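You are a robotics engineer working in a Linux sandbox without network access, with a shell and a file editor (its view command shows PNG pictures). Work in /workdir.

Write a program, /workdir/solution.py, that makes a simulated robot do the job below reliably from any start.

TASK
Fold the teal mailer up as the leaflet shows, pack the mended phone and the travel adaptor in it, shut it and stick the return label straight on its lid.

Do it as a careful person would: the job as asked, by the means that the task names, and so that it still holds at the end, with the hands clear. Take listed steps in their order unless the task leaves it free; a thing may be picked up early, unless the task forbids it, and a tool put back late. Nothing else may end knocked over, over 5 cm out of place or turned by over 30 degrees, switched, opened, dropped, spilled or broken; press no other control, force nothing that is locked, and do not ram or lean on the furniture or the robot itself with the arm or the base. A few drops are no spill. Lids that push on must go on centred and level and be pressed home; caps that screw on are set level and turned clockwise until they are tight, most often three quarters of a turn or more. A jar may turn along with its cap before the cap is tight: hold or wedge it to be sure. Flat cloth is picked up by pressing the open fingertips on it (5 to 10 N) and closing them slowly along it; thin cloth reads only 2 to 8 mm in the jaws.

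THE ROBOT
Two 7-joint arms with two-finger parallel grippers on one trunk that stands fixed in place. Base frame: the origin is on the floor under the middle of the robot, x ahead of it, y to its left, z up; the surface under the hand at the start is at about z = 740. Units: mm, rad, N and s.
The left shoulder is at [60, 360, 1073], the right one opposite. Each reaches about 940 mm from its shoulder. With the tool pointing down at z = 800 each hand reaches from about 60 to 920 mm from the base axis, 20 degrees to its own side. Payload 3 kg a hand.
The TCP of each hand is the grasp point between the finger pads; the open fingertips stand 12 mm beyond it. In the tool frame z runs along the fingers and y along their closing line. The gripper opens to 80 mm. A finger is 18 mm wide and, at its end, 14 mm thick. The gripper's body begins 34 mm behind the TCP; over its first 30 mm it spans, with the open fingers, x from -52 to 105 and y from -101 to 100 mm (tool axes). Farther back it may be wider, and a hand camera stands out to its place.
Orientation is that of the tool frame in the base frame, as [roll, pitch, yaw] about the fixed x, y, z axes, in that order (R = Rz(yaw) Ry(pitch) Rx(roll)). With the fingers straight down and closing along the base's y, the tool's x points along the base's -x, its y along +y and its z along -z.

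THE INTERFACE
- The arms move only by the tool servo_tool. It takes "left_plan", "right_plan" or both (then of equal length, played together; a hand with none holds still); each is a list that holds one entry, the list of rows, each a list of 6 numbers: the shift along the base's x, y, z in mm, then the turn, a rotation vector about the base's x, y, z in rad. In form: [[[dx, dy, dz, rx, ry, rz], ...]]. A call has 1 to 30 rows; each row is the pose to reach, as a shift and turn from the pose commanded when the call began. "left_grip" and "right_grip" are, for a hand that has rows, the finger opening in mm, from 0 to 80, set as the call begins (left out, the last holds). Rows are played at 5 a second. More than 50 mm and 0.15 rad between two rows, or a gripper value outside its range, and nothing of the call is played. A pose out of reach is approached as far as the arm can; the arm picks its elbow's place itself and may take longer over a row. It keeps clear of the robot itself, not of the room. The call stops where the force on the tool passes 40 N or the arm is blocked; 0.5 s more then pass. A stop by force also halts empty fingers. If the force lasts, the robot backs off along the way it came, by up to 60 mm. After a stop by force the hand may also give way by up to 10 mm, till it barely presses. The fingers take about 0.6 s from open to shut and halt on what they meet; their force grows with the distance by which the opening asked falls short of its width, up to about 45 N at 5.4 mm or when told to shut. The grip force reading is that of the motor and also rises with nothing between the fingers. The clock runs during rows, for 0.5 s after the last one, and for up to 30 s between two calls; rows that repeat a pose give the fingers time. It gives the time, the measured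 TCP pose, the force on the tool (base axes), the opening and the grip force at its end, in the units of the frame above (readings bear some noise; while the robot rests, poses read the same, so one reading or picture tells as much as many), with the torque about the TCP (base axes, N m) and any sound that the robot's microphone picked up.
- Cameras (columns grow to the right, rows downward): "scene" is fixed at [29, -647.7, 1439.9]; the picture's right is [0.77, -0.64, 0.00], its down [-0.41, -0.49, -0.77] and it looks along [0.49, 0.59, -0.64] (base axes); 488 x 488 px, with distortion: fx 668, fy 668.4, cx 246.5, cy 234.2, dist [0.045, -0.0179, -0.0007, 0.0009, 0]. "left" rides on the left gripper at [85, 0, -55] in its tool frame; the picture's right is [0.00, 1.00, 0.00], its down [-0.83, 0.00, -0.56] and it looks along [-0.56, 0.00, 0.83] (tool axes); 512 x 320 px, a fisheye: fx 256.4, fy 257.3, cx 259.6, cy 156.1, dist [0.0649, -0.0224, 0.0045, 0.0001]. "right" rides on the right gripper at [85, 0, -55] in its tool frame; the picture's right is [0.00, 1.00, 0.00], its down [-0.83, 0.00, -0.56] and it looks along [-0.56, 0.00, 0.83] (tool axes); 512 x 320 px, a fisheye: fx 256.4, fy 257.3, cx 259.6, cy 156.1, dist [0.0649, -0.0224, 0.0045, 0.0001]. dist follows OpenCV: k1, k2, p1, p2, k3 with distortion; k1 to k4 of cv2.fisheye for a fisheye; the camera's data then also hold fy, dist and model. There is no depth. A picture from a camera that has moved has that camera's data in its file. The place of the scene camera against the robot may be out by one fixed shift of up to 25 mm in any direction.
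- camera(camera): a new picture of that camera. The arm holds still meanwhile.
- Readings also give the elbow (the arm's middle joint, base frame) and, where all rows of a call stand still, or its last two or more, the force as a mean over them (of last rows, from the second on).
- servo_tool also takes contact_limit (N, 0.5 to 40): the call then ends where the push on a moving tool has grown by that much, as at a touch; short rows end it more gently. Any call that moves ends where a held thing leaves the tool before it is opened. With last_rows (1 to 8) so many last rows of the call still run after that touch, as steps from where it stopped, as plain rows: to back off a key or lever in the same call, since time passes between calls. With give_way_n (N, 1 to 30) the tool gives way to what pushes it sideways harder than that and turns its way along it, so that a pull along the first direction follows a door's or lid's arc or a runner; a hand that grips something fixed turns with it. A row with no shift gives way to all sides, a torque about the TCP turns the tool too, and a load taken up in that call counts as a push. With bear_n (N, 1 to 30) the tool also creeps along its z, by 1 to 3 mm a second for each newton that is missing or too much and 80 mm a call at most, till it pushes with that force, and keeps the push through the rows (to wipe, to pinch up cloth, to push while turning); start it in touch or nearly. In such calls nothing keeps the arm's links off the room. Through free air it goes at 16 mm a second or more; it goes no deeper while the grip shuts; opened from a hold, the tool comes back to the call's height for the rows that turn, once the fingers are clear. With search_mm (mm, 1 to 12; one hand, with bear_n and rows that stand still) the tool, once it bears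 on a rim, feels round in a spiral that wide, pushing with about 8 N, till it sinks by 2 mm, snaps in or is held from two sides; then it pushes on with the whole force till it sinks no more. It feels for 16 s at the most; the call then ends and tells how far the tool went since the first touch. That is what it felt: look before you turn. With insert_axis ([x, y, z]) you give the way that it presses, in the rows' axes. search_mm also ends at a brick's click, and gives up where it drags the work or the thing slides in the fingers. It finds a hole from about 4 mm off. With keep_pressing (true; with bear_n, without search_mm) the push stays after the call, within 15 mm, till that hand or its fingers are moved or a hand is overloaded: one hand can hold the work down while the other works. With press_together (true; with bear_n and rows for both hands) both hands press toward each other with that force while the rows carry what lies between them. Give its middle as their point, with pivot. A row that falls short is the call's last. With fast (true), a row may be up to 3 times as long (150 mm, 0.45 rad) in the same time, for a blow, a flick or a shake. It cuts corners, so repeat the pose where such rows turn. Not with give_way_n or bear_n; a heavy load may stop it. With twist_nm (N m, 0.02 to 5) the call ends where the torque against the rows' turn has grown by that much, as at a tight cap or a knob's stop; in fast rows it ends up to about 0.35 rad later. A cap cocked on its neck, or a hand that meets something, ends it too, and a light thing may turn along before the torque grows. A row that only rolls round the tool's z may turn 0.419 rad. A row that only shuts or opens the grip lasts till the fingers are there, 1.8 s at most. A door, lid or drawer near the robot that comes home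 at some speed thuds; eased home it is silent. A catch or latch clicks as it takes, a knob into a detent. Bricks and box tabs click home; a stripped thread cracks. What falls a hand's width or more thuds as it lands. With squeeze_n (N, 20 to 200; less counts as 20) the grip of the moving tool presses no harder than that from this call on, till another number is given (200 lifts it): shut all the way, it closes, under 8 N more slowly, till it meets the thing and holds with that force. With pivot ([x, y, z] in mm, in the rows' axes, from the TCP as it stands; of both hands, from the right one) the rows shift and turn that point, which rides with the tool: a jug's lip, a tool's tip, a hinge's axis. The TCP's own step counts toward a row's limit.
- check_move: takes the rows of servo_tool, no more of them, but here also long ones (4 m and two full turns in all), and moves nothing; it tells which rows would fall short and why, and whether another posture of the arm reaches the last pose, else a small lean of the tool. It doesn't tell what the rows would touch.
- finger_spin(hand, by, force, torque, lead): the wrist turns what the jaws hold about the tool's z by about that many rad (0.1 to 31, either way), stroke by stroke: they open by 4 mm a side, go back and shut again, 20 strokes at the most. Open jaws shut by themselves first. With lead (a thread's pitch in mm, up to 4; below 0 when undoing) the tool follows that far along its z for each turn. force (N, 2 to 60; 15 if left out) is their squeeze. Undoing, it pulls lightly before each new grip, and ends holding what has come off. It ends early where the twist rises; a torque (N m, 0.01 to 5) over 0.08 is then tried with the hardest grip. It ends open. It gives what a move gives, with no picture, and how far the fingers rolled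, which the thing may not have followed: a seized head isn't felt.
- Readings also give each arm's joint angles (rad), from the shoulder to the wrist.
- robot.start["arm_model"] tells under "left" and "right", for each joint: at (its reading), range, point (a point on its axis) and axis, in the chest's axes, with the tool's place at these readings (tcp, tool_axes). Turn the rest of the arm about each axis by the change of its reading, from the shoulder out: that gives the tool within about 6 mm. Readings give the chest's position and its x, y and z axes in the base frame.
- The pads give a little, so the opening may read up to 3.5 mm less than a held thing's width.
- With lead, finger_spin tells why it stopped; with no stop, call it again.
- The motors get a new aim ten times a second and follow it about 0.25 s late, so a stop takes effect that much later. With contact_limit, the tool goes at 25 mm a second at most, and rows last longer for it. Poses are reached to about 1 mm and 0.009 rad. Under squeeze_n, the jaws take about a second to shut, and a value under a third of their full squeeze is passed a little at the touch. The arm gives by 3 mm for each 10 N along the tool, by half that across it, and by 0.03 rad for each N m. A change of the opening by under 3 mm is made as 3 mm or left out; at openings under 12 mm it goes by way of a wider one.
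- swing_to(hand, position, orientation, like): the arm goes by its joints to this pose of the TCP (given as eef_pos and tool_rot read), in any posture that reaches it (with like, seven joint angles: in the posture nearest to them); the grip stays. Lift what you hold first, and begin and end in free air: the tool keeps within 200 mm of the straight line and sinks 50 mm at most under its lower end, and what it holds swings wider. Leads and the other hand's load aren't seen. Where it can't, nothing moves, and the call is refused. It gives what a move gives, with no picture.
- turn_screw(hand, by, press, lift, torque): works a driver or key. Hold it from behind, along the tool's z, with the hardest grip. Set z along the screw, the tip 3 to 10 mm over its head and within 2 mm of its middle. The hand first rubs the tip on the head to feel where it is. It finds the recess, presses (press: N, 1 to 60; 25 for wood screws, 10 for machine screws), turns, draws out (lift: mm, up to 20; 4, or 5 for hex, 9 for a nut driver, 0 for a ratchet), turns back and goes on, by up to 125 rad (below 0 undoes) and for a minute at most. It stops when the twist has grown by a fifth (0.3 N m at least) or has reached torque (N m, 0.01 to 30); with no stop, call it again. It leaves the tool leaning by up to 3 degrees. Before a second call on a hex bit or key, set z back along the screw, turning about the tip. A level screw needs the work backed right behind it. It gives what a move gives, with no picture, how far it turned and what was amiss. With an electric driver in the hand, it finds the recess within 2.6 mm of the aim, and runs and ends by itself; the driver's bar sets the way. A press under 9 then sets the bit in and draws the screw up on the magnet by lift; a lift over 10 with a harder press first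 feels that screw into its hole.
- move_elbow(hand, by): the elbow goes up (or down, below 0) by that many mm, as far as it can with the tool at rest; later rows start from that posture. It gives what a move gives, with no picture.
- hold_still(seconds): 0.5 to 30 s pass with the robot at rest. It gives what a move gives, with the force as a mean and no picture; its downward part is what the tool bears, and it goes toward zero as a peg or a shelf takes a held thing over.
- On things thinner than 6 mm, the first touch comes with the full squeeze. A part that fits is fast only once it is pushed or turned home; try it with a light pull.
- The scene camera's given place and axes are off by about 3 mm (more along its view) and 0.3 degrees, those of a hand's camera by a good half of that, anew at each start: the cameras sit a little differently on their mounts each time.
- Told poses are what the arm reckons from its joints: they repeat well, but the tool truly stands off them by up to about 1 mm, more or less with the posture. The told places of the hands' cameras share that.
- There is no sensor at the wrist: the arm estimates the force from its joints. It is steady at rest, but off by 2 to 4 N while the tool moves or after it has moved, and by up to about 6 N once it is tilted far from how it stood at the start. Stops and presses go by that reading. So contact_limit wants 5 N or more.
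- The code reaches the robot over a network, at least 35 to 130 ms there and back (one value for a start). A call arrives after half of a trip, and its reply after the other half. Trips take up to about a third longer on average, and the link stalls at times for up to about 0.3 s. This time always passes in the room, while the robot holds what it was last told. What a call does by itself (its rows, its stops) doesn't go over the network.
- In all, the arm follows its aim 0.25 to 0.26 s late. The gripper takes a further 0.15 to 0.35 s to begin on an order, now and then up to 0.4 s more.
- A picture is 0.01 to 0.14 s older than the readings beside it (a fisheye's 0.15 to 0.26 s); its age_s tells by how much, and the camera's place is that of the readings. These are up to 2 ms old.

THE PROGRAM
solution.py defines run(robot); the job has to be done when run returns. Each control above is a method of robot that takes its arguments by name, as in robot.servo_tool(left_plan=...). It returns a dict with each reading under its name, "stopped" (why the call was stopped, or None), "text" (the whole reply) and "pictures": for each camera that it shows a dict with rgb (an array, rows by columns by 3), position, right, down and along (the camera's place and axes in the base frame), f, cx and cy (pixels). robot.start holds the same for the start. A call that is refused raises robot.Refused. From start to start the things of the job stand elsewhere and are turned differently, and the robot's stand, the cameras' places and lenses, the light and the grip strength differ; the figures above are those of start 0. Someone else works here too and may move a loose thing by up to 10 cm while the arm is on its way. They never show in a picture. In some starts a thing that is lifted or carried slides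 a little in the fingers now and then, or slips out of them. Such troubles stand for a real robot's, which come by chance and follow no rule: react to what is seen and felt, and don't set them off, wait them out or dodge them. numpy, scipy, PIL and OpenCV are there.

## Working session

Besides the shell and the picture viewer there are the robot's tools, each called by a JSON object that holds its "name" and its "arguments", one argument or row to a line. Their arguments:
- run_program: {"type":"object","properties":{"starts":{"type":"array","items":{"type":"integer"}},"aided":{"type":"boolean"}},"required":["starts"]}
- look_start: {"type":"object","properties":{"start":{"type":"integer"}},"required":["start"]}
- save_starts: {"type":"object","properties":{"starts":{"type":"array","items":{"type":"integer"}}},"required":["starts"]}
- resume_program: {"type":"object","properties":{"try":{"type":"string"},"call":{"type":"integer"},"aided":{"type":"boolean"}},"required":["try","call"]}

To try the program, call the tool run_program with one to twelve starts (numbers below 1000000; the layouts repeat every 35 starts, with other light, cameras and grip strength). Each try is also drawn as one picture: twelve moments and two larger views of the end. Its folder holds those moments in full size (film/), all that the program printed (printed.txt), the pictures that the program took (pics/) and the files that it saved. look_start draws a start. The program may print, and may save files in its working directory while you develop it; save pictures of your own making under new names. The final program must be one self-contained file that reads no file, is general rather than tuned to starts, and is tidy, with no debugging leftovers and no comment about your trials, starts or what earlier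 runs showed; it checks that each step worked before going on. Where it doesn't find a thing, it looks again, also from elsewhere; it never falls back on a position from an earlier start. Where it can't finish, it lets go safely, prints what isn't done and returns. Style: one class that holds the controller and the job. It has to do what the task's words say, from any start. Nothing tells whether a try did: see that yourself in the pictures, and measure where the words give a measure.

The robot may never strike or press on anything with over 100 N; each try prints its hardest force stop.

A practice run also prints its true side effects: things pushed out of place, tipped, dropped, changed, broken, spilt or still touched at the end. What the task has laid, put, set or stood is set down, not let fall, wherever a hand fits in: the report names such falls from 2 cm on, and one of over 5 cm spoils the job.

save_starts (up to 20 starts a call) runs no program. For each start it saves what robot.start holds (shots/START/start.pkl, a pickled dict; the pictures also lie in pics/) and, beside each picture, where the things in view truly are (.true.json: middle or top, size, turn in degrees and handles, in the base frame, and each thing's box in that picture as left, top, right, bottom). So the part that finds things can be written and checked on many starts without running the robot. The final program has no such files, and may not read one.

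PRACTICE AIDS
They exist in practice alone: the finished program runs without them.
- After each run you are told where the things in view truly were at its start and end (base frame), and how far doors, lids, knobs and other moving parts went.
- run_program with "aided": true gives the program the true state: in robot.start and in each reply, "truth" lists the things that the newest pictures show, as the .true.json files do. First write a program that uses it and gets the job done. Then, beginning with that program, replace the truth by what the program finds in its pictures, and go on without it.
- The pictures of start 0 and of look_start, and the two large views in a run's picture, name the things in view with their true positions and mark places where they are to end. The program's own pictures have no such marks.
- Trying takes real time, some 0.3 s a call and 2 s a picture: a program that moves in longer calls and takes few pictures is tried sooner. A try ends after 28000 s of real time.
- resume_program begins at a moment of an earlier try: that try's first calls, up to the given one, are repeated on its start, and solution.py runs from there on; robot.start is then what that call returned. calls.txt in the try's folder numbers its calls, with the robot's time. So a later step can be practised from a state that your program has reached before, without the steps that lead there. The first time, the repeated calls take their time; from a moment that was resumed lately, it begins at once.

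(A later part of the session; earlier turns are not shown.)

```bash
cd /workdir; sed -n 430,730p src/e_job.py; cat dev.py mk2.py cl.py lg.sh tr.py
```

```text
        self.fold_wing('left', -52)
        self.square_wing('left')

    def right_wing(self):
        if self.holder != 'left':
            self.let_go('right')
            self.home('right')
            self.look('left', lid=(-24, 10))
            self.hold_front('left', 35, 0, 53)
        self.fold_wing('right', -35)

    def hold_side(self):
        """Changes to a hold on the left wall, out of the way of the lid and its flap."""
        hand = 'left'
        self.let_go('right')
        self.home('right')
        self.let_go(hand)
        self.look(hand, lid=(-22, 10))
        grip = self.prod(hand, 85, -24, 42, 25)
        self.reach(hand, [at(z=45) @ grip, grip], 28)
        self.move(hand, grip, step=10)
        self.jaws(hand, 0)
        self.check_pinch(hand, 6, 14)
        self.square_wing('right')

    def fold_flap(self):
        hand = 'right'

        def grip(lid, flap, up=45):
            return (self.lid(lid) @ at(25, 99.6) @ rx(flap) @ at(y=up) @ rx(-90) @ ry(20) @ tool(0))

        bend = [grip(-20 - 0.4 * flap, flap) for flap in range(0, 121, 15)]
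        self.reach(hand, [grip(-18, 8, 90), grip(-18, 8)] + bend, 64)
        self.move(hand, grip(-20, 4), step=15)
        self.jaws(hand, 0)
        self.check_pinch(hand)
        self.move(hand, bend[1:], step=12, turn_step=5, hold=35)
        self.folds['flap'] = 72
        self.move(hand, [grip(-55, 98), grip(-35, 64)], step=12, turn_step=5)
        self.release(hand, 40)
        self.withdraw(hand, 45)

    def shut_lid(self):
        """Takes lid and flap as a gable between open jaws, steers the flap in and presses home."""
        hand = 'right'

        def finger(point, lean, offset):
            return put(point, rx(lean) @ ry(8) @ tool(0), (0, offset, 12))

        def on_flap(lid, flap, up, off):
            return apply(self.lid(lid) @ at(15, 99.6) @ rx(flap), vec(0, up, -1.5 - off))

        def sweep(lid, flap, off=0):
            over = lid + flap > 90
            return finger(on_flap(lid, flap, 49 - 11 * over, off), 0, 45 - 12 * over)

        def gable(lid, lean, opening=38, flap=119):
            a = np.radians(lid - lean)
            b = np.radians(180 - flap) - a
            depth = (38 - 1.5 / np.cos(a) - 1.5 / np.cos(b)) / (np.tan(a) + np.tan(b))
            return finger(on_flap(lid, flap, depth / np.cos(b) + 1.5 * np.tan(b), 0), lean,
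                          opening / 2)

        def press(lid, opening=62):
            return finger(apply(self.lid(lid), vec(15, 68, -1.5)), 30, -opening / 2)

        self.move(hand, at(z=40) @ sweep(-35, 66, 8), 64)
        self.move(hand, [sweep(-35, 66, 8), sweep(-26, 78), sweep(-18, 90)], step=8)
        self.move(hand, [sweep(-20, 105), sweep(-25, 115)], step=6)
        self.move(hand, [gable(-12, -8, 64, 118), gable(0, -12, 64)], step=5)
        for opening in (50, 38):
            self.move(hand, gable(0, -12, opening), opening, step=3, hold=2)
        self.part('left', 28, at(0, -12, 36) @ self.here('left'))
        self.move('left', at(-70, -38, 24) @ self.here('left'), step=20)
        self.reach('left', [at(-150, -20, 200) @ tool(180, -5)], 80)
        self.folds['flap'] = 119
        for lids in ((10, 20, 30), (40, 50), (56, 62), (62,)):
            self.move(hand, [gable(lid, max(lid - 30, lid / 2 - 12)) for lid in lids],
                      step=8, turn_step=4)
            self.folds['lid'] = lids[-1]
            self.measure([self.picture('left')], {'lid': (lids[-1], 6), 'flap': (119, 6)})
        self.home('left')
        self.move(hand, press(65, 50), 50, step=3)
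        self.move(hand, press(70), 62, step=3)
        self.move(hand, [press(78), press(86)], step=4)
        self.move(hand, press(91), step=1.5)
        self.move(hand, press(96), step=1, hold=40)
        self.lift(hand, 60)
        self.folds.update(lid=30, flap=88)
        self.look(hand, lid=(90, 8))
        self.demand('lid', 85, 97)
        self.travel_height = 950

    # ---------------------------------------------------------------- the label

    def on_label(self, bend, opening=0, out=2, z=0, tilt=0):
        """A pinch on the label's near left corner, in the frame of the label lying flat.

        Its near third is bent up by bend, and the rest is tilted up about its far edge.
        """
        tab = 21.3 + out
        return put((-36, 32 - 42.7 * cosd(tilt) - tab * cosd(bend),
                    z + 42.7 * sind(tilt) + tab * sind(bend)),
                   rx(self.label_slant) @ tool(0), (0, opening / 2, 1))

    def reach_label(self, hand):
        """Goes above the label's corner, more steeply where the arm has no room otherwise.

        Gives the label's frame and the opening of the jaws.
        """
        self.reach(hand, [self.things['label'] @ at(10, -80, 200) @ tool(270, 10)], 80,
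                   frame=np.eye(4))
        self.things['label'] = self.seek('label', [self.picture(hand)])
        frame = self.things['label'] @ at(z=THINGS['label'][2])
        for self.label_slant in (42, 38, 34):
            opening, out = 17.4 / sind(self.label_slant), self.label_slant - 22
            path = [frame @ self.on_label(*way) for way in (
                (0, opening, out, 40), (0, opening, out, -5), (45,), (48, 0, 2, 60))]
            if self.poise(hand, path, self.travel_height):
                self.move(hand, path[0], opening, frame=np.eye(4))
                return frame, opening
        raise Trouble('the label is out of reach')

    def take_label(self):
        """Bends the label's free corner up, pinches it and twists it off the liner."""
        hand, pinch = 'right', self.on_label
        if self.label_hand:
            return
        for _ in range(4):
            frame, opening = self.reach_label(hand)
            seen = self.fit_thing('label', [self.picture(hand)], self.things['label'])
            if seen is not None and norm(step_to(seen, self.things['label'])[:2]) < 4:
                break
        else:
            raise Trouble('the label is not where it was seen')
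        self.move(hand, [at(z=-45) @ inv(frame) @ self.aim[hand], pinch(0, opening, 0, -5)],
                  step=10, frame=frame)
        self.move(hand, [pinch(bend, opening, bend / 30) for bend in (0, 15, 30, 43)], step=3,
                  frame=frame)
        free = self.force(hand)
        self.move(hand, pinch(45, 12, 1), 12, step=3, frame=frame)
        self.move(hand, pinch(48), 0, step=2, hold=4, frame=frame)
        middle = at(*pinch(48)[:3, 3])
        for twist in (3, 3, 4, 5, 3, 6, 4, 7):
            for y, z in ((-5, 2), (-3, 8), (-3, 14)):
                self.move(hand, at(0, y, z) @ middle @ ry(twist) @ inv(middle) @ pinch(48),
                          step=2, turn_step=2, hold=3, frame=frame)
                if z > 2 and norm(self.force(hand) - free) > 6.5:
                    break
            else:
                self.label_hand = hand
                self.move(hand, at(0, -10, 60) @ pinch(48), step=15, frame=frame)
                return
            self.move(hand, at(0, 1, -1) @ pinch(48), step=3, frame=frame)
        raise Trouble('the label does not come off')

    def label_offset(self, place):
        """How the label that is being laid lies against its place, as the left camera sees it."""
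        outline = raised(loop(rect(-44, 44, -10, 32), 3), 0)
        x, share = self.fit(
            [self.picture('left')],
            lambda x: [apply(place @ flat(*x[:3]) @ at(y=32) @ rx(-12 - x[3]) @ at(y=-32), outline)],
            (6, 6, 8, 4), 'bright', (12, 9, 6, 4, 3, 3))
        if share < 0.3:
            self.label_hand = None
            raise Trouble('the label is not in the hand')
        return flat(*x[:3])

    def stick_label(self):
        """Lays the label on the lid, tacks it with the left hand and presses all of it on."""
        hand, other = 'right', 'left'

        def lay(*tilts):
            return [self.on_label(48, tilt=tilt) for tilt in tilts]

        def tack(x, y, z):
            return put((x, y, z), rx(-30) @ tool(90), (9, 0, 12))

        place = frame = self.box @ at(20, 1, 64.5)
        self.reach(hand, [at(z=50) @ lay(52)[0], *lay(0)], frame=frame)
        self.reach(other, [at(35, 110, 150) @ tool(270, 34)], 80, frame=place)
        for last in (False, False, True):
            self.move(hand, at(z=6) @ lay(52)[0], step=15, frame=frame)
            self.move(hand, lay(52, 40, 30, 20, 10), step=4, frame=frame)
            offset = self.label_offset(place)
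            if last or (norm(offset[:2, 3]) < 3.5 and abs(yaw_of(offset)) < 1.5):
                break
            self.move(hand, lay(30, 52), step=8, frame=frame)
            frame = place @ inv(offset) @ inv(place) @ frame
        self.move(hand, lay(4), step=4, frame=frame)
        self.move(other, at(-130, 110, 170) @ tool(270, 10), frame=place)
        self.reach(other, [tack(-110, 90, 70), tack(-20, 40, 30), tack(-20, 24, 0)], 0, frame=place)
        self.move(other, [tack(-20, 40, 30), tack(-20, 24, 8)], step=15, frame=place)
        self.move(other, tack(-20, 24, -3), step=2, hold=3, frame=place)
        self.label_hand = None
        self.move(hand, self.on_label(48, 8, 4, 1, 4), 8, step=2, hold=3, frame=frame)
        self.move(hand, self.on_label(48, 8, 22, 1, 4), step=3, frame=frame)
        clear = self.on_label(48, 8, 60, 1, 4)
        self.move(hand, [clear, at(150, -20, 30) @ clear], frame=frame)
        self.home(hand)
        self.lift(other, 30)
        self.move(other, put((0, 0, 12), tool(90)), step=20, frame=place)
        for y, way in ((21, 1), (0, -1), (-21, 1)):
            for x in (-29 * way, 0, 29 * way):
                self.move(other, put((x, y, 5), tool(90)), step=12, frame=place)
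                self.move(other, put((x, y, y / 25 - 4), tool(90)), step=2.5, hold=1, frame=place)
                self.lift(other, 9)
        self.look(other, lid=(90, 8))
        self.demand('lid', 85, 97)
        self.reach(other, [at(-10, 0, 170) @ tool(180, 10)])
        base = at(20, 1, 64.5 - THINGS['label'][2])
        seen = self.fit_thing('label', [self.picture(other)], self.box @ base)
        if seen is None or abs(yaw_of(inv(self.box) @ seen)) > 5:
            raise Trouble('the label does not lie straight on the lid')
        self.home(other)

    def clear_table(self):
        self.lay_out()
        for name in sorted(('phone', 'adaptor'), key=lambda name: -self.things[name][0, 3]):
            self.park(name)

    # ---------------------------------------------------------------- the whole job

    def clear_hand(self, hand):
        """Sets down what a hand carries, opens it and takes it up and away."""
        with suppress(Trouble, self.robot.Refused):
            if self.holder == hand:
                self.let_go(hand)
            elif self.width(hand) > 35 and self.last[hand + '_grasp_force'] > 15:
                self.lift(hand, self.TABLE + 12 - self.aim[hand][2, 3], contact_limit=8)
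        with suppress(Trouble, self.robot.Refused):
            self.jaws(hand, np.clip(self.width(hand) + 16, 50, 80))
        with suppress(Trouble, self.robot.Refused):
            if self.aim[hand][2, 3] < 900:
                self.withdraw(hand, 60)
            self.rise(hand, self.travel_height)

    def free_hands(self, keep=()):
        for hand in sorted(('right', 'left'), key=lambda hand: hand == self.holder):
            if hand not in keep:
                self.clear_hand(hand)

    def recover(self):
        """Frees the hands, but for a sound hold on the mailer or label, and finds the mailer anew."""
        if self.holder and not 1.2 < self.width(self.holder) < 5.5:
            self.holder = None
        self.free_hands(keep=(self.holder, self.label_hand))
        if self.folds.get('front', 0) > 30:
            if not self.holder:
                self.home('right')
            loose = self.folds['right inner'] < 80 and not self.holder
            doubts = {name: (angle, 10) for name, angle in self.folds.items()}
            self.look(OTHER[self.holder or 'right'],
                      **{**doubts, **({'front': (60, 12), 'back': (69, 12)} if loose else {})})

    def stages(self):
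        return {
            'find the things': [self.survey],
            'make room on the table': [self.clear_table],
            'fold the front wall': [self.bring_blank, self.fold_front],
            'fold the back wall': [self.fold_back],
            'turn in the left ears': [self.left_ears],
            'turn in the right ears': [self.right_ears],
            'lock the right wall': [self.raise_right, self.clamp_left, self.roll_right],
            'lock the left wall': [self.raise_left, self.roll_left],
            'open the lid wide': [self.open_lid],
            'pack the phone': [self.pack_phone],
            'pack the adaptor': [self.pack_adaptor],
            'fold the left wing': [self.left_wing],
            'fold the right wing': [self.right_wing],
            'shut the lid': [self.hold_side, self.fold_flap, self.shut_lid],
            'stick the label on': [self.take_label, self.stick_label]}

    def attempt(self, name, steps):
        """Does a stage, with up to three goes; tells whether it worked."""
        for go in range(3):
            try:
                if go:
                    self.recover()
                for step in steps:
                    step()
                return True
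            except (Trouble, self.robot.Refused) as trouble:
                print(f'Trouble while trying to {name}: {trouble}')
        return False

    def work(self):
        stages = self.stages()
        for number, (name, steps) in enumerate(stages.items()):
            if not self.attempt(name, steps):
                self.free_hands()
                print('Not done:', ', '.join(list(stages)[number:]))
                return
        print('The mailer is folded, packed, shut and labelled.')


def run(robot):
    MailerJob(robot).work()

import pickle,base64,traceback,os,time
np.set_printoptions(precision=1,suppress=True,linewidth=200)
LONG={'front':'front wall','back':'back wall','lid':'lid','flap':'tuck flap'}
for _h in SIDE: LONG.update({_h+' front ear':_h+' front ear',_h+' back ear':_h+' back ear',_h+' wing':_h+' lid wing',_h+' outer':_h+' outer wall',_h+' top':_h+' wall top',_h+' inner':_h+' inner wall'})
TRUE={'phone':'mended phone','adaptor':'travel adaptor','label':'return label'}
class Spy:
    def __init__(s,r,job): s.r=r; s.job=job; s.start=r.start; s.Refused=r.Refused
    def __getattr__(s,name):
        def call(**kw):
            j=s.job
            try: out=getattr(s.r,name)(**kw)
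            except s.Refused as e: j.log('refused',name,str(e)[:80]); raise
            j.n+=1
            if name=='check_move': j.why=out['text'][:170]; return out
            for t in out.get('truth') or []: j.th[t['name']]=dict(t,n=j.n)
            ex=[l[:200] for l in out['text'].split('\n') if l and not l.startswith(('left_','right_','chest','clock','left joints allow','right joints allow','stops so'))]
            if name!='camera':
                if ex: j.log('#',ex)
                j.calls.append((j.n,name,{h:(j.box,out[h+'_eef_pos'],out[h+'_tool_rot'],out[h+'_ft_force'],out[h+'_width']) for h in SIDE if h+'_plan' in kw or kw.get('hand')==h},sys._getframe(1).f_back and [f.name+':'+str(f.lineno) for f in traceback.extract_stack() if f.name not in('go','move','call','run','jaws','lift')][-2:]))
            return out
        return call
import sys
class Dev(MailerJob):
    def log(s,*a): print(f'[{s.n}]',*a,file=LOGF,flush=True)
    def view_of(s,hand,picture):
        v=super().view_of(hand,picture); v.raw=(hand,picture,s.last and {k:x for k,x in s.last.items() if k not in('pictures','truth','text')}); v.n=s.n; return v
    def keep(s,kind,views,**kw):
        pickle.dump(dict(kind=kind,step=s.step,views=[v.raw for v in views],box=s.box,folds=dict(s.folds),mount=dict(s.mount),truth=dict(s.th),things=dict(s.things),**kw),open(f'see_{s.n:03d}_{kind}.pkl','wb'))
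    def err(s,P,name):
        t=s.th.get(name)
        if P is None or not t: return 'none'
        T=at(*t['centre'][:2],740)@rz(t['yaw']); d=inv(T)@P; m={'mended phone':180,'travel adaptor':90}.get(name,360)
        return '(%.1f %.1f %.1f)'%(*d[:2,3],(yaw_of(d)+m/2)%m-m/2)+('' if t['n']>=s.n-1 else 'old')
    def fit(s,*a,**k):
        r=super().fit(*a,**k); s.share=r[1]; return r
    def measure(s,views,doubts):
        s.keep('measure',views,doubts=doubts); e0=s.err(s.box,'teal mailer'); ok=super().measure(views,doubts); o=[]
        for n,l in LONG.items():
            t=s.th.get('teal mailer '+l)
            if t and t['n']>=s.n-1 and (abs(t['now']-s.folds.get(n,0))>4 or n in(doubts or {})): o.append(f"{n}={s.folds.get(n,0):.0f}/{t['now']:.0f}")
        s.log('measure',ok,f'{max(s.shares):.2f}',s.shares[1:],e0,'->',s.err(s.box,'teal mailer'),*o); s.shares=[]; return ok
    def fit_mailer(s,*a):
        r=super().fit_mailer(*a); s.shares=getattr(s,'shares',[])+[round(float(r[0]),2)]; return r
    def find_blank(s,views):
        p=super().find_blank(views); s.log('blank',f'{s.share:.2f}',s.err(p,'teal mailer'),None if p is None else (p[:2,3],round(yaw_of(p)))); return p
    def calibrate(s,views):
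        s.keep('calibrate',views); super().calibrate(views); s.log('calibrated',f'{s.share:.2f}',s.err(s.box,'teal mailer'),*[m[:3,3] for m in s.mount.values()])
    def map_table(s,views):
        s.keep('map',views); super().map_table(views); s.log('edge %.0f end %.0f'%(s.edge,s.end))
    def fit_thing(s,name,views,pose):
        if len(views)==1: s.keep(name,views,pose=pose)
        p=super().fit_thing(name,views,pose); s.log(name,f'{s.share:.2f}',s.err(p,TRUE[name]),pose[:2,3]); return p
    def label_offset(s,place):
        p=super().label_offset(place); s.log('label offset',f'{s.share:.2f}',p[:2,3],round(yaw_of(p),1),s.err(place@p,'return label')); return p
    def A(s,tag,cam='scene'):
        s.robot.camera(camera=cam); o=[]
        for n,l in LONG.items():
            t=s.th.get('teal mailer '+l)
            if t and t['n']==s.n and abs(t['now'])>3: o.append(''.join(w[0] for w in n.split()).replace('f','F' if n=='front' else 'K' if n=='flap' else 'f')+'=%.1f'%t['now'])
        s.log(tag,*o,s.err(s.box,'teal mailer'),*[f"{h[0]}{apply(inv(s.box),apply(s.pose(h),vec(0,0,12)))} F{norm(s.force(h)):.0f} w{s.width(h):.0f}" for h in SIDE])
    def postures_for(s,hand,path):
        r=super().postures_for(hand,path)
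        if r[0][1]<0.75 and sys._getframe(1).f_code.co_name=='poise': s.log('posture',hand,round(r[0][1],2))
        return r
    def can_follow(s,hand,path):
        r=super().can_follow(hand,path)
        if not r: s.log('cannot follow',s.why,[f.name+':'+str(f.lineno) for f in traceback.extract_stack() if f.name not in('poise','reach','can_follow')][-1])
        return r
    def stages(s):
        S=super().stages(); names=[f.__name__ for v in S.values() for f in v]; s.began=False
        if FIRST=='experiment': return {'experiment':[lambda: experiment(s)]}
        def wrapped(f):
            def g():
                n=f.__name__
                if not s.began and n!=FIRST: return
                s.began=True; s.step=n; s.save(n)
                s.log('==',n,round(s.last['clock']),round(time.time()-T0))
                try: f()
                except Trouble as e:
                    s.log('TROUBLE',e,[f'{f.name}:{f.lineno}' for f in traceback.extract_tb(e.__traceback__)][1:4])
                    for c in('scene','left','right'): s.robot.camera(camera=c)
                    s.A('state'); raise
            return g
        keep=names[names.index(FIRST):names.index(LAST)+1]
        return {k:[wrapped(f) for f in v] for k,v in S.items() if any(f.__name__ in keep for f in v)}
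    def recover(s):
        s.save('recover'); s.log('recover'); super().recover()
    def save(s,n):
        while os.path.exists(n+'.pkl'): n+='_'
        pickle.dump({n:v for n,v in s.__dict__.items() if n not in('robot','last','grid','calls','began')},open(n+'.pkl','wb'))
def run(robot):
    global LOGF,T0; LOGF=open('log.txt','w'); j=Dev(robot); j.n=0; j.th={}; j.step='start'; T0=time.time()
    if STATE: j.__dict__.update(pickle.loads(base64.b64decode(STATE)))
    j.robot=Spy(robot,j); j.calls=[]; j.last=robot.start; j.aim={h:j.pose(h) for h in SIDE} if FIRST=="experiment" else j.aim
    try: j.work(); j.save('end')
    finally: pickle.dump(j.calls,open('calls.pkl','wb'))
"""python3 mk2.py first last [run_folder [pklname]] : dev build"""
import sys,glob,pickle,base64,zlib
first,last=sys.argv[1:3]; src=''.join(open(f).read() for f in sorted(glob.glob('src/*.py'))); state=None
if len(sys.argv)>3:
    d=glob.glob(f'runs/*{sys.argv[3]}')[0]; raw=open(f'{d}/{sys.argv[4] if len(sys.argv)>4 else first}.pkl','rb').read()
    state=base64.b64encode(zlib.compress(raw)).decode(); print('resume',d.split('/')[1],'call',pickle.loads(raw)['n'],len(state))
open('solution.py','w').write(src+open('dev.py').read().replace('base64.b64decode(STATE)','__import__("zlib").decompress(base64.b64decode(STATE))')+f'\nFIRST,LAST={first!r},{last!r}\nSTATE={state!r}\n')
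"""cl.py run a b : calls"""
import sys,glob,pickle,numpy as np
from scipy.spatial.transform import Rotation as R
np.set_printoptions(precision=1,suppress=True,linewidth=200)
d=glob.glob(f'runs/*{sys.argv[1]}*')[0]; a,b=int(sys.argv[2]),int(sys.argv[3])
for n,name,hs,where in pickle.load(open(d+'/calls.pkl','rb')):
    if a<=n<=b:
        for h,(box,p,r,f,w) in hs.items():
            M=R.from_euler('xyz',r).as_matrix(); tip=np.array(p)+M[:,2]*12
            q=np.linalg.inv(box)@np.r_[tip,1]
            print(n,name[:5],h[0],q[:3].round(1),'F',(box[:3,:3].T@f).round(0),'w',w,where[-1] if where else '')
cat runs/$1*/log.txt | sed 's/ [lr][fb]e=[0-9.]*//g; s/ [lr]w=[-0-9.]*//g; s/  */ /g; s/; the commanded pose is now the measured one//; s/(the readings are from after the stop)//' | cut -c1-170
"""tr.py run : troubles with context"""
import sys,glob,re
for d in sorted(glob.glob(f'runs/{sys.argv[1]}*'),key=lambda d:int(d.split('start')[1])):
    L=open(d+'/log.txt').read().split('\n'); k=[i for i,l in enumerate(L) if 'TROUBLE' in l]
    if not k: continue
    print('---',d[5:])
    for i in k[:int(sys.argv[2]) if len(sys.argv)>2 else 1]:
        for l in L[max(i-2,0):i+2]:
            l=re.sub(r' \(the readings.*measured one| approached as far as the arm can:|the force on the tool passed its limit| \(1 is at the shoulder\)','',l); print(l[:230])
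```

```bash
cd /workdir; cat src/c_eyes.py
```

```text
    # ---------------------------------------------------------------- pictures

    def hand_balls(self, hand, own):
        """Balls (middle and radius) that wrap a hand, and its arm unless it is the viewer's."""
        half = self.last[hand + '_width'] / 2
        balls = [(0, side * (half + y), z, r) for side in (-1, 1)
                 for y, z, r in ((7, 4, 14), (10, -12, 17), (13, -28, 20))]
        balls += [(0, y, z, 35) for y in range(-75, 76, 25) for z in (-60, -95)]
        if not own:
            balls += [(85, 0, -55, 28), (50, 0, -70, 20), (-37, 0, -55, 26),
                      (0, 0, -150, 75), (0, 0, -210, 75)]
        balls = np.array(balls, float)
        balls[:, :3] = apply(self.pose(hand), balls[:, :3])
        arm = self.arm_balls(hand, np.array([self.last[hand + '_joint angles']]))[0]
        return balls if own else np.vstack([balls, raised(arm, 80)])

    def view_of(self, hand, picture):
        """A picture as colour maps, balanced on the grey of the table, with its camera."""
        rgb = np.asarray(picture['rgb'], np.float32)
        grey = (np.ptp(rgb, axis=2) < 0.28 * rgb.max(2)) & (rgb.max(2) > 80)
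        white = np.median(rgb[grey], 0) if grey.sum() > 500 else rgb.mean()
        red, green, blue = np.moveaxis(rgb / white, 2, 0)
        bright = (red + green + blue) / 3
        slope = np.hypot(*np.gradient(np.log(cv2.GaussianBlur(bright, (0, 0), 1.2) + 0.05)))
        camera = at(*picture['position'])
        camera[:3, :3] = np.array([picture[axis] for axis in ('right', 'down', 'along')]).T
        return SimpleNamespace(
            hand=hand, camera=camera, dist=picture['dist'],
            focal=vec(picture['f'], picture['fy']),
            middle=vec(picture['cx'], picture['cy']) - 0.5,
            balls=np.vstack([self.hand_balls(h, h == hand) for h in SIDE]),
            maps={'teal': green - red - 2 * np.maximum(blue - green - 0.03, 0),
                  'orange': red - green, 'dark': 1 - blue, 'bright': bright,
                  'busy': cv2.dilate(slope, np.ones((5, 5), np.uint8))})

    def picture(self, hand):
        return self.view_of(hand, self.robot.camera(camera=hand)['pictures'][hand])

    def project(self, view, points):
        p = apply(inv(view.camera @ self.mount[view.hand]), points)
        r = norm(p[:, :2], axis=1) + 1e-9
        angle = np.arctan2(r, p[:, 2])
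        angle = np.minimum(angle, 1.5)
        bent = angle * np.polyval([*view.dist[::-1], 1], angle ** 2)
        return view.middle + view.focal * p[:, :2] * (bent / r)[:, None]

    def in_sight(self, view, points):
        """Which points lie in the picture and are not hidden by the robot."""
        pixels = self.project(view, points)
        seen = ((pixels > 4) & (pixels < vec(*view.maps['teal'].shape[::-1]) - 5)).all(1)
        rays = points[seen] - view.camera[:3, 3]
        length = norm(rays, axis=1, keepdims=True)
        middles = view.balls[:, :3] - view.camera[:3, 3]
        ahead = rays / length @ middles.T
        nearest = np.clip(ahead, 0, length)
        miss = (middles ** 2).sum(1) - 2 * nearest * ahead + nearest ** 2
        seen[seen] = (miss > view.balls[:, 3] ** 2).all(1)
        return seen

    def sample(self, views, colour, points):
        """A colour at points in space, blended over the views; nan where none shows them."""
        total, weight = np.zeros((2, len(points)))
        for view in views:
            share = self.in_sight(view, points) / norm(points - view.camera[:3, 3], axis=1) ** 8
            pixels = self.project(view, points)
            total += share * map_coordinates(view.maps[colour], pixels.T[::-1], order=1)
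            weight += share
        return total / np.where(weight > 0, weight, np.nan)

    def chart(self, views, colour, height):
        """The colour over the chart of the table, at a height above it."""
        points = raised(self.grid.reshape(-1, 2), self.TABLE + height)
        return self.sample(views, colour, points).reshape(self.grid.shape[:2])

    def match(self, chart, weights, radius, yaws):
        """The pose at which a pattern (weights by points in its frame) fits a chart best."""
        span = np.arange(-(radius // self.CELL), radius // self.CELL + 1) * self.CELL
        patch = np.stack(np.meshgrid(span, span, indexing='ij'), -1)
        chart = np.nan_to_num(chart).astype(np.float32)
        best = (-np.inf, None)
        for yaw in yaws:
            kernel = weights(apply(rz(-yaw), patch)).astype(np.float32)
            score = cv2.filter2D(chart, -1, kernel, borderType=cv2.BORDER_CONSTANT)
            cell = np.unravel_index(score.argmax(), score.shape)
            if score[cell] > best[0]:
                best = score[cell], at(z=self.TABLE) @ flat(*self.grid[cell], yaw)
        return best

    def cover(self, view, faces):
        """Where the faces that are turned to the camera lie in the picture, in half pixels."""
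        mask = np.zeros(np.multiply(view.maps['teal'].shape, 2), np.uint8)
        loops = [self.project(view, face).astype(np.float32) for face in faces]
        facing = [cv2.contourArea(points, True) < 0 for points in loops]
        for points, shown in zip(loops, facing):
            if shown:
                cv2.fillPoly(mask, [np.round(points * 16).astype(np.int32)], 1, shift=3)
        return mask, loops, facing

    def edges(self, view, faces, colour, reach):
        """Seeks the outline of the faces in a picture, up to reach pixels from where it should be.

        Gives the points' numbers, the outward normals, the offsets found and the share found.
        """
        mask, loops, facing = self.cover(view, faces)
        mask = cv2.morphologyEx(mask, cv2.MORPH_CLOSE, np.ones((5, 5), np.uint8))
        tangents = np.vstack([np.roll(p, -1, 0) - np.roll(p, 1, 0) for p in loops])
        normals = tangents[:, ::-1] * (-1, 1) / (norm(tangents, axis=1, keepdims=True) + 1e-9)
        pixels = np.vstack(loops)

        def profile(image, offsets, scale=1):
            spots = pixels[:, None] + normals[:, None] * offsets[:, None]
            return map_coordinates(image, (spots * scale).T[::-1], order=1, mode='nearest').T

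        covered = profile(mask, vec(-2, 1.5, 3.5), 2)
        index = np.flatnonzero(np.repeat(facing, [len(p) for p in loops])
                               & (covered == (1, 0, 0)).all(1)
                               & self.in_sight(view, np.vstack(faces)))
        pixels, normals = pixels[index], normals[index]
        offsets = np.arange(-reach - 2, reach + 2.1, 0.5)
        values = profile(view.maps[colour], offsets)
        fall = np.maximum(values[:, :-4] - values[:, 4:], 0)
        offsets, rows = offsets[2:-2], np.arange(len(index))
        likely = fall * np.exp(-(offsets / reach) ** 2 / 2)
        if colour == 'teal':
            likely *= np.clip(1.5 - values[:, 4:] / (fall + 1e-3), 0, 1)
        peak = likely[:, 2:-2].argmax(1) + 2
        near = peak[:, None] + np.arange(-2, 3)
        weight = fall[rows[:, None], near] ** 2 + 1e-9
        found = (weight * offsets[near]).sum(1) / weight.sum(1)
        good = likely[rows, peak] > 0.06
        return index[good], normals[good], found[good], len(index)

    def fit(self, views, model, spread, colour, reaches=(16, 12, 8, 5, 4, 3, 3)):
        """Fits model(x), a list of faces, to its outline in the views; x is 0 +- spread.

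        Gives x and the share of the outline that lies where it should.
        """
        x, prior = np.zeros(len(spread)), np.diag(1 / np.square(spread))
        for reach in reaches:
            faces = model(x)
            found = [self.edges(view, faces, colour, reach) for view in views]

            def outward(state):
                points = np.vstack(model(state))
                return np.concatenate([(self.project(view, points[index]) * normals).sum(1)
                                       for view, (index, normals, _, _) in zip(views, found)])

            now = outward(x)
            slopes = np.array([(outward(x + d) - now) / 0.05 for d in np.eye(len(x)) * 0.05]).T
            offsets, change = np.concatenate([f[2] for f in found]), np.zeros(len(x))
            for _ in range(6):
                miss = offsets - slopes @ change
                weighted = slopes.T / (1 + (miss / (reach / 4)) ** 2) ** 2 / reach
                known = weighted @ slopes + prior
                change = np.linalg.solve(known, weighted @ offsets - prior @ x)
            x = x + change
        model(x)
        share = (np.abs(miss) < 1.5).sum() / max(sum(f[3] for f in found), 20)
        return x, share

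    # ---------------------------------------------------------------- finding things

    @staticmethod
    def mailer_faces(pose, folds):
        """Both faces of each panel, with the creases folded by these angles."""
        poses, faces = {None: pose @ at(z=1.5)}, []
        for name, (parent, point, axis, outline) in PANELS.items():
            poses[name] = poses[parent] @ at(*point) @ turn(axis * folds.get(name, 0)) @ at(*-point)
            faces += [apply(poses[name], raised(outline, 1.5)),
                      apply(poses[name], raised(outline[::-1], -1.5))]
        return faces

    def find_blank(self, views):
        """The pose of the flat blank, wherever it lies, or None."""
        mask = np.zeros((601, 601), np.uint8)
        for face in self.mailer_faces(at(300, 300), {}):
            cv2.fillPoly(mask, [face[:, 1::-1].round().astype(np.int32)], 1)
        pattern = 2.0 * mask - cv2.dilate(mask, np.ones((41, 41), np.uint8))
        chart = np.clip(self.chart(views, 'teal', 3) / 0.1 - 1.3, -1, 1)
        _, pose = self.match(chart, lambda p: map_coordinates(pattern, (p + 300).T, order=0).T,
                             300, range(0, 360, 5))
        x, share = self.fit(views, lambda x: self.mailer_faces(pose @ flat(*x), {})[::2],
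                               (20, 20, 5), 'teal')
        return pose @ flat(*x) if share > 0.5 else None

    def calibrate(self, views):
        """Finds how each camera sits on its mount, from views of the flat blank from all round."""
        def model(x):
            for hand, part in zip(SIDE, x[3:].reshape(2, 6)):
                self.mount[hand] = at(*part[:3]) @ turn(part[3:])
            return self.mailer_faces(self.box @ flat(*x[:3]), {})[::2]

        spread = (5, 5, 2) + (1.5, 1.5, 1.5, 0.35, 0.35, 0.35) * 2
        self.box = self.box @ flat(*self.fit(views, model, spread, 'teal', (6, 4, 3, 3))[0][:3])

    def find_thing(self, name, views, base=0, within=None):
        """The pose of the phone, the adaptor or the label, or None if the views don't show it.

        It lies base above the table, and within a mask of the chart if one is given.
        """
        half, radius, height, colour = THINGS[name]
        chart = self.chart(views, colour, base + height)

        def band(p, low, high, middle=np.eye(4), size=half):
            inside = (gap(p, middle, size) > low) & (gap(p, middle, size) <= high)
            return inside / inside.sum()

        if name == 'phone':
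            chart, yaws, least = np.clip(chart / 0.3, 0, 1), range(0, 180, 6), 0.25

            def weights(p):
                return band(p, -4, 1) - band(p, -99, -9) - band(p, 14, 24)
        elif name == 'label':
            chart, yaws, least = np.clip(chart - 0.8, -0.4, 0.3), range(-180, 1, 5), 0.25

            def weights(p):
                feeder = band(p, -99, -3, at(0, 51), vec(60, 59)) * (gap(p, np.eye(4), half) > 4)
                return band(p, -99, -2) - feeder / feeder.sum()
        else:
            plain = (chart > 0.55) & (self.chart(views, 'teal', base + height) < 0.08)
            level = cv2.blur(np.where(plain, chart, 0), (41, 41))
            level /= cv2.blur(plain * 1.0, (41, 41)) + 1e-6
            chart = np.where(plain, np.clip(chart / (level + 1e-6) - 1, -0.1, 0.3), 0)
            yaws, least = range(0, 180, 10), 0.07

            def weights(p):
                return band(p, -99, -2) - band(p, 3, 14)
        if within is not None:
            chart = np.where(within, chart, 0)
        score, pose = self.match(chart, weights, 130 if name == 'label' else 90, yaws)
        return self.fit_thing(name, views, pose @ at(z=base)) if score > least else None

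    def fit_thing(self, name, views, pose):
        half, radius, height, colour = THINGS[name]
        outline = loop(rounded(*half, radius), 3)
        levels = (height, 2) if name == 'phone' else (height,)
        x, share = self.fit(
            views, lambda x: [apply(pose @ flat(*x), raised(outline, z)) for z in levels],
            (5, 5, 8), 'dark' if name == 'phone' else colour, (6, 5, 4, 3, 3))
        return pose @ flat(*x) if share > 0.45 else None

    def fit_mailer(self, views, pose, folds, changes):
        """The share of the outline found, and the pose and folds that fit the views best."""
        names = list(PANELS)[1:]
        guess = vec(*(folds.get(name, 0) for name in names))
        spread = [5, 5, 2] + [changes.get(name, (0, 3))[1] for name in names]
        x, share = self.fit(
            views, lambda x: self.mailer_faces(pose @ flat(*x[:3]), dict(zip(names, guess + x[3:]))),
            spread, 'teal')
        return share, pose @ flat(*x[:3]), dict(zip(names, guess + x[3:]))

    def search_mailer(self, views, folds):
        """The pose, all round the one last known, at which the mailer covers the most teal."""
        points = np.vstack(self.mailer_faces(np.eye(4), folds)[::2])[::6]
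        shifts = np.array([at(x, y) for x, y in product(range(-120, 121, 10), repeat=2)])
        best = (-np.inf, None)
        for yaw in range(-32, 33, 8):
            poses = self.box @ shifts @ rz(yaw)
            teal = self.sample(views, 'teal', apply(poses, points).reshape(-1, 3))
            score = np.nan_to_num(np.clip(teal / 0.1 - 1.3, -1, 1)).reshape(len(poses), -1).sum(1)
            if score.max() > best[0]:
                best = score.max(), poses[score.argmax()]
        return best[1]

    def measure(self, views, changes):
        """Corrects the mailer's pose and folds by the views; tells whether it was where it should be.

        changes gives a likely angle and a doubt for each fold that has just been worked on.
        """
        hoped = {**self.folds, **{name: angle for name, (angle, _) in changes.items()}}
        undone = [{**hoped, name: self.folds.get(name, 0)} for name in changes] + [self.folds]
        fits = [self.fit_mailer(views, self.box, folds, changes)
                for folds in [hoped] + [folds for folds in undone if folds != hoped]]
        if max(fit[0] for fit in fits) < 0.65:
            fits.append(self.fit_mailer(views, self.search_mailer(views, hoped), hoped, changes))
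        share, pose, folds = max(fits, key=lambda fit: fit[0] + 0.04 * (fit is fits[0]))
        if share < 0.5:
            return False
        shift = norm(step_to(self.box, pose)[:3])
        self.box, self.folds = pose, folds
        return shift < 20
```

```bash
cd /workdir; cat src/d_scene.py; ls; ls tries 2>/dev/null | tail -20
```

```text
    # ---------------------------------------------------------------- the table

    def look_down(self, places, tilt=22, height=1110):
        """Pictures from high above; places gives x, y and the camera's azimuth for each hand."""
        poses = {}
        for hand, (x, y, azimuth) in places.items():
            shoulder = vec(60, -360 * SIDE[hand])
            out = vec(x, y) - shoulder
            poses[hand] = at(*shoulder + out * min(1, 670 / norm(out)), height) @ tool(azimuth, tilt)
            self.rise(hand, 950)
        self.go(poses, dict.fromkeys(places, 80), frame=np.eye(4))
        return [self.picture(hand) for hand in places]

    def overview(self, x=500, y=20):
        return self.look_down({hand: (x, y - side * 220, 180) for hand, side in SIDE.items()})

    def locate_blank(self):
        """Looks for the flat blank from above it, then from other places."""
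        x, y, _ = apply(self.box, vec(0, 42, 0))
        for place in ((np.clip(x - 40, 440, 620), np.clip(y, -60, 160)), (500, 20), (600, 60)):
            pose = self.find_blank(self.overview(*place))
            if pose is not None:
                self.box = pose
                return
        raise Trouble('the blank is not to be seen')

    def survey(self):
        """Finds everything on the table and tunes the cameras."""
        self.box = at(540, 20, self.TABLE)
        self.locate_blank()
        x, y, _ = apply(self.box, vec(0, 42, 0))
        x, views = np.clip(x, 480, 620), []
        for places in ({'left': (x, y + 50, 100), 'right': (600, min(y - 400, -300), 260)},
                       {'left': (x - 40, y + 20, 180), 'right': (470, min(y - 400, -300), 180)},
                       {'left': (x, y - 20, 250), 'right': (470, min(y - 450, -350), 180)},
                       {'left': (470, max(y + 450, 400), 180), 'right': (x, y + 20, 110)},
                       {'left': (600, max(y + 400, 400), 100), 'right': (x, y - 50, 260)}):
            views += self.look_down(places, 20, 1080)
        self.calibrate(views)
        views += self.overview()
        self.map_table(views)

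    def map_table(self, views):
        """Finds the table's ends, the loose things, and how much room there is toward the back."""
        x, y = self.grid[:, 0, 0], self.grid[0, :, 1]
        plain = np.nan_to_num(self.chart(views, 'bright', 0) + 2 * self.chart(views, 'orange', 0))

        def step_in(values, places, low, high):
            change = np.convolve(values, (1, 1, 0, -1, -1), 'same')
            peak = np.argmax(change * (places > low) * (places < high))
            weights = np.maximum(change[peak - 2:peak + 3], 0) ** 2
            return np.average(places[peak - 2:peak + 3], weights=weights + 1e-9)

        self.edge = step_in(np.percentile(plain[:, np.abs(y) < 420], 60, axis=1), x, 260, 560)
        self.end = step_in(-np.median(plain[np.abs(x - self.edge - 220) < 200], 0), y, 380, 740)
        self.top = (self.grid[..., 0] > self.edge + 6) & (self.grid[..., 1] < self.end - 6)
        self.room = np.where(self.grid[..., 0] < 900, 99.0, 0)
        for name in ('label', 'phone', 'adaptor'):
            self.things[name] = self.seek(name, views)
        known = self.distance_from(self.occupied(list(self.things), blank=True)) < 24
        busy = np.fmin.reduce([self.chart([view], 'busy', 0) for view in views])
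        blocked = ~(busy < 0.012) & ~known & (y < self.end - 24) & (x > self.edge + 300)[:, None]
        blocked = cv2.morphologyEx(blocked.astype(np.uint8), cv2.MORPH_OPEN,
                                   np.ones((1, 6), np.uint8))
        blocked = np.maximum.accumulate(blocked) > 0
        self.room = self.distance_from(blocked) - self.distance_from(~blocked)

    def footprint(self, name):
        """The pose and half sizes of the rectangle that a thing takes; the label's is its feeder's."""
        if name == 'label':
            return self.things[name] @ at(y=39), vec(60, 72)
        return self.things[name], THINGS[name][0]

    def occupied(self, names, blank=False):
        mask = np.zeros(self.grid.shape[:2], np.uint8)
        for face in self.mailer_faces(self.box, self.folds) if blank else ():
            cells = (face[:, :2] - self.grid[0, 0]) / self.CELL
            cv2.fillPoly(mask, [cells[:, ::-1].round().astype(np.int32)], 1)
        for name in names:
            mask |= gap(self.grid, *self.footprint(name)) < 0
        return mask > 0

    def distance_from(self, mask):
        return cv2.distanceTransform((~mask).astype(np.uint8), cv2.DIST_L2, 5) * self.CELL

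    def clearance(self, points, names):
        """How far points are from the named things and from what stands at the back."""
        cells = np.moveaxis((points - self.grid[0, 0]) / self.CELL, -1, 0)
        return np.min([map_coordinates(self.room, cells, order=1, mode='nearest')]
                      + [gap(points, *self.footprint(name)) for name in names], 0)

    def spot(self, name, views):
        """Where a loose thing lies on the table in these views, or None."""
        within = self.room > 0
        if name != 'label':
            others = [other for other in self.things if other != name]
            within &= self.top & (self.distance_from(self.occupied(others)) > 3)
        return self.find_thing(name, views, within=within)

    def seek(self, name, views):
        """Finds a loose thing in the views, or else in new ones from other places."""
        hand = 'right' if name == 'label' else 'left'
        for x, y in ((560, 300), (680, 250), (460, 420), (680, 450), (560, 100), (None, None)):
            pose = self.spot(name, views)
            if pose is not None:
                return pose
            if x is not None:
                self.reach(hand, [at(x, -SIDE[hand] * y, 1060) @ tool(180, 20)], 80, frame=np.eye(4))
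                views = [self.picture(hand)]
        raise Trouble(f'the {name} is not to be seen')

    # ---------------------------------------------------------------- the phone and the adaptor

    def best_grip(self, name, grips, onward):
        """Of grips (in a thing's frame), the one with the most room for fingers, hand and arm."""
        others = [other for other in ('phone', 'adaptor') if other != name and other in self.things]
        half = self.width_of(name) / 2

        def worth(grip):
            pose = self.things[name] @ grip
            fingers = apply(pose, raised(loop(rect(-10, 10, -half - 26, half + 26)), 0))[:, :2]
            body = apply(pose, raised(loop(HAND), -34))[:, :2]
            return (min(self.clearance(fingers, others).min(), 10) / 10
                    + min(self.clearance(body, ['label']).min(), 0) / 100
                    + self.postures_for('left', [pose @ at(z=-150), pose] + onward(grip))[0][1])

        return max(grips, key=worth)

    @staticmethod
    def width_of(name):
        return 2 * THINGS[name][0][0] + 2

    def pick(self, name, grips, onward):
        """Takes a thing with the left hand and lifts it; gives the grip in the thing's frame.

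        onward(grip) is the way that the hand is to go with it.
        """
        hand, world = 'left', np.eye(4)
        for _ in range(6):
            grip = self.best_grip(name, grips, onward)
            pose = self.things[name] @ grip
            self.reach(hand, [at(z=110) @ pose, pose, at(z=80) @ pose] + onward(grip), 80,
                       frame=world)
            for above in (110, 32):
                self.move(hand, at(z=above) @ self.things[name] @ grip, frame=world)
                views = [self.picture(hand)]
                seen = self.fit_thing(name, views, self.things[name])
                if seen is None:
                    self.things[name] = self.seek(name, views)
                    break
                self.things[name] = seen
            else:
                pose = self.things[name] @ grip
                self.move(hand, pose, min(self.width_of(name) + 22, 80), step=6, frame=world,
                          contact_limit=12)
                if not self.last['stopped']:
                    self.jaws(hand, 0)
                    self.lift(hand, 12, step=6)
                    if abs(self.width(hand) - self.width_of(name) + 2) < 6:
                        return grip
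                    self.lift(hand, -12, step=6, contact_limit=8)
                self.jaws(hand, 80)
                self.lift(hand, 130)
                self.things[name] = self.seek(name, [self.picture(hand)])
        raise Trouble(f'the {name} could not be gripped')

    def carry_thing(self, name, grips, onward):
        """Picks a thing up and takes it along its way, anew if it slips out."""
        for _ in range(4):
            grip = self.pick(name, grips, onward)
            way = onward(grip)
            try:
                self.move('left', [at(z=30) @ self.aim['left']] + way[:-1], step=30,
                          frame=np.eye(4), load=True)
                self.move('left', way[-1], step=7, frame=np.eye(4), load=True)
            except Trouble:
                self.jaws('left', 0)
                if self.width('left') > 10:
                    raise
            if self.width('left') > 10:
                self.jaws('left', self.width_of(name) + 6, 4)
                self.lift('left', 90)
                return
            self.rise('left', 950)
            self.things[name] = self.seek(name, [self.picture('left')])
        raise Trouble(f'the {name} keeps slipping out')

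    def lay_out(self):
        """Chooses where to fold: clear of the feeder, for work from the left and from the right."""
        pose, half = self.footprint('label')
        feeder = apply(pose, loop(rect(-half[0], half[0], -half[1], half[1])))
        self.left_line = max(80, feeder[:, 1].max() + 255)
        self.right_line = max(140, self.left_line, *(feeder[feeder[:, 0] < 640, 1] + 390))
        self.turn_spot = vec(self.edge + 170, max(self.left_line, 100))

    def work_area(self):
        """The distance of each place on the table from what the folding sweeps."""
        x, y = np.moveaxis(self.grid, -1, 0)
        folding = (x < 630) & (y < max(self.right_line + 235, self.left_line + 345))
        turning = norm(self.grid - self.turn_spot, axis=-1) < 250
        return self.distance_from(folding | turning | (y < self.right_line + 140))

    def park(self, name):
        """Moves a thing out of the way of the folding, if it lies in it."""
        half, work = THINGS[name][0], self.work_area()
        if work[self.occupied([name])].min() > 12:
            return
        others = [other for other in self.things if other != name]
        x, y = np.moveaxis(self.grid, -1, 0)
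        rooms = ((work, 20), (self.distance_from(~self.top), 30), (self.room, 70),
                 (self.distance_from(self.occupied([], blank=True)), 25),
                 (self.distance_from(self.occupied(others)), 45))
        ease = np.min([distance - wanted for distance, wanted in rooms], 0)
        ease = np.minimum(ease, 800 - np.hypot(x - 60, y - 360)).astype(np.float32)
        choices = []
        for yaw, size in ((0, half), (90, half[::-1])):
            least = cv2.erode(ease, np.ones((2 * size / self.CELL + 1).astype(int), np.uint8))
            score = np.minimum(least, 10) + (x + y) / 100
            choices.append((score.max(), flat(*self.grid.reshape(-1, 2)[score.argmax()], yaw)))
        goal = at(z=self.TABLE) @ max(choices, key=lambda choice: choice[0])[1]

        def onward(grip):
            end = min((goal @ rz(a) @ grip for a in (0, 180)), key=lambda end: (
                abs(yaw_of(end) % 360 - 150)
                + abs(yaw_of(end) % 360 - yaw_of(self.things[name] @ grip) % 360) / 2))
            middle = between(self.things[name] @ grip, end, 0.5)
            return [at(z=42) @ middle, at(z=42) @ end, at(z=8) @ end, at(z=0.5) @ end]

        grips = [put((0, along, 5), tool(azimuth)) for azimuth in (90, 270)
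                 for along in ((0, -35, 35) if name == 'phone' else (0,))]
        if name == 'adaptor':
            grips += [put((0, 0, 5), tool(azimuth)) for azimuth in (0, 180)]
        self.carry_thing(name, grips, onward)
        self.things[name] = self.seek(name, [self.picture('left')])

    # ---------------------------------------------------------------- bringing the blank

    @staticmethod
    def nook(x, y, camera, slack, z=0):
        """Shut fingertips standing in an inner corner of the blank's outline."""
        hx, hy = (8.8, 13) if camera % 180 == 0 else (13, 8.8)
        return put((x + np.sign(x) * (hx + slack), y + np.sign(y) * (hy + slack), z), tool(camera))

    def nooks_for(self, poses):
        """Two opposite inner corners by which the hands can slide the blank through the poses."""
        gaps = self.clearance(apply(poses, BLANK[::3]), self.things).min(1)
        if gaps.min() < min(10, gaps[0] - 1):
            return None
        best, widest = None, 130
        for side, (x, y) in product((1, -1), ((-132, 53), (-78, 206))):
            corners = sorted([(side * 132, -53), (side * x, y)],
                             key=lambda corner: -apply(poses[4], vec(*corner))[1])
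            plan, tips = {}, []
            for hand, corner in zip(SIDE, corners):
                for camera in sorted((0, 90, 180, 270), key=lambda camera: abs(wrap(
                        yaw_of(poses[4]) + camera - 180 - 10 * SIDE[hand])))[:2]:
                    path = poses @ self.nook(*corner, camera, 6)
                    places = path[:, :2, 3]
                    stretch = norm(places - (60, -360 * SIDE[hand]), axis=1)
                    if (np.abs(wrap(yaw_of(path) - 180 - 20 * SIDE[hand])).max() < 100
                            and 340 < stretch.min() and stretch.max() < 790
                            and places[:, 0].min() > self.edge + 3
                            and self.clearance(places, self.things).min() > 26
                            and self.clearance(apply(path, loop(HAND, 25)), ['label']).min() > -15
                            and gap(apply(path, loop(HAND, 25)), *self.footprint('label')).min() > 10):
                        plan[hand] = (*corner, camera)
                        tips.append(places)
                        break
            if len(plan) == 2 and (tips[0] - tips[1])[:, 1].min() > widest:
                best, widest = plan, (tips[0] - tips[1])[:, 1].min()
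        return best

    def next_stroke(self, goal):
        """The first of the fewest strokes that slide the blank to the goal: nooks and poses."""
        middle = at(y=42)
        start, goal = self.box @ middle, goal @ middle
        target = (*goal[:2, 3], 0)
        places = [target[:2]] + [tuple(self.turn_spot + shift)
                                 for shift in product((-35, 0, 35, 70), (-50, 0, 50))]
        queue, done = [], set()

        def branch(state, strokes, first):
            for place, rest in product(places + [state[:2]], range(-165, 181, 15)):
                if abs(wrap(rest - state[2])) <= 95 and (*place, rest) != state:
                    away = 0 if (*place, rest) == target else 0.6 + abs(rest) / 60 + (
                        norm(place - self.turn_spot) / 400)
                    heappush(queue, (strokes + away, len(done), strokes, state, (*place, rest), first))

        firsts = []
        branch((*start[:2, 3], wrap(yaw_of(start) - yaw_of(goal))), 1, -1)
        for _ in range(6000):
            if not queue:
                break
            _, _, strokes, a, b, first = heappop(queue)
            if b in done:
                continue
            ends = np.linspace(a, (*b[:2], a[2] + wrap(b[2] - a[2])), 9)
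            poses = np.array([at(z=self.TABLE) @ flat(x, y, rest + yaw_of(goal)) @ inv(middle)
                              for x, y, rest in ends])
            plan = self.nooks_for(poses)
            if plan:
                if first < 0:
                    first = len(firsts)
                    firsts.append((plan, poses))
                if b == target:
                    return firsts[first]
                done.add(b)
                branch(b, strokes + 1, first)
        return None

    def tug(self):
        """Drags the blank toward the open part of the table, under open fingertips."""
        middle = apply(self.box, vec(0, 42, 0))
        way = self.turn_spot - middle[:2]
        way *= min(1, 120 / norm(way))
        hand = 'left' if middle[1] > 0 else 'right'
        grip, world = put(middle, tool(180 + 20 * SIDE[hand])), np.eye(4)
        self.home(OTHER[hand])
        self.reach(hand, [at(z=10) @ grip, at(*way) @ grip], 80, frame=world)
        self.move(hand, at(z=3) @ grip, step=2, frame=world)
        self.move(hand, self.aim[hand], hold=6, bear_n=10, frame=world)
        self.move(hand, at(*way) @ self.aim[hand], step=12, bear_n=10, frame=world)
        self.box = at(*way) @ self.box

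    def slide(self, plan, poses):
        """Slides the blank through the poses between fingertips that stand in two nooks."""
        def tips(slack, z):
            return {hand: self.nook(*corner, slack, z + low[hand]) for hand, corner in plan.items()}

        low = dict.fromkeys(SIDE, 0)
        for hand, tip in tips(1, 1).items():
            self.reach(hand, [self.box @ tips(7, 120)[hand], *poses[::2] @ tip], 0, frame=np.eye(4))
        self.go(tips(7, 8))
        if not self.measure([self.picture(hand) for hand in SIDE], {}):
            return
        self.go(tips(7, -0.7), step=2.5)
        low = {hand: self.pose(hand)[2, 3] - self.TABLE - 12 for hand in SIDE}
        self.go(tips(7, 1))
        self.go(tips(1, 1), step=4)
        self.go({hand: poses @ tip for hand, tip in tips(1, 1).items()}, step=20, turn_step=6,
                frame=np.eye(4))
        self.box = poses[-1]
        self.go({hand: [tips(5, 2)[hand], tips(5, 120)[hand]] for hand in SIDE})

    def bring_blank(self):
        """Slides the blank round till its front wall reaches over the table's edge."""
        goal = at(self.edge + 79, self.left_line, self.TABLE) @ rz(-90)
        self.home('left')
        for _ in range(12):
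            self.locate_blank()
            miss = np.abs(step_to(self.box, goal))
            if miss[0] < 4 and miss[1] < 12 and np.degrees(miss[5]) < 2:
                return
            stroke = self.next_stroke(goal)
            with suppress(Trouble):
                self.slide(*stroke) if stroke else self.tug()
            self.folds = {}
        raise Trouble('the blank does not come to the edge')

arms.py
bring.py
cal_t.py
cl.py
clr.py
ctl.py
dev.py
devlib.py
e1.py
e2.py
e3.py
e4.py
e5.py
ed.py
exp.py
exp1.py
fitc.py
foot.py
g1.py
hy_t.py
jl.py
job.py
job_D.py
job_h2.py
job_keep.py
job_s10.py
job_s11.py
job_s7a.py
job_s7b.py
job_s8a.py
job_s9a.py
job_s9b.py
job_tent.py
job_v1.py
kin.py
lg.py
lg.sh
lib0.py
loc.py
mk.py
mk2.py
mom.py
mont.py
ms.py
ms_t.py
o.sh
off.py
oo.sh
pics
plan_t.py
plan_u.py
po_t.py
runs
shots
sim.py
sm.py
solution.py
src
src_bak1
start0
t1.py
t10.py
t2.py
t3.py
t3x.py
t4.py
t5.py
t6.py
t7.py
t8.py
t9.py
t_vis.py
t_vis2.py
tr.py
trace.py
truth.py
v
vis.py
```

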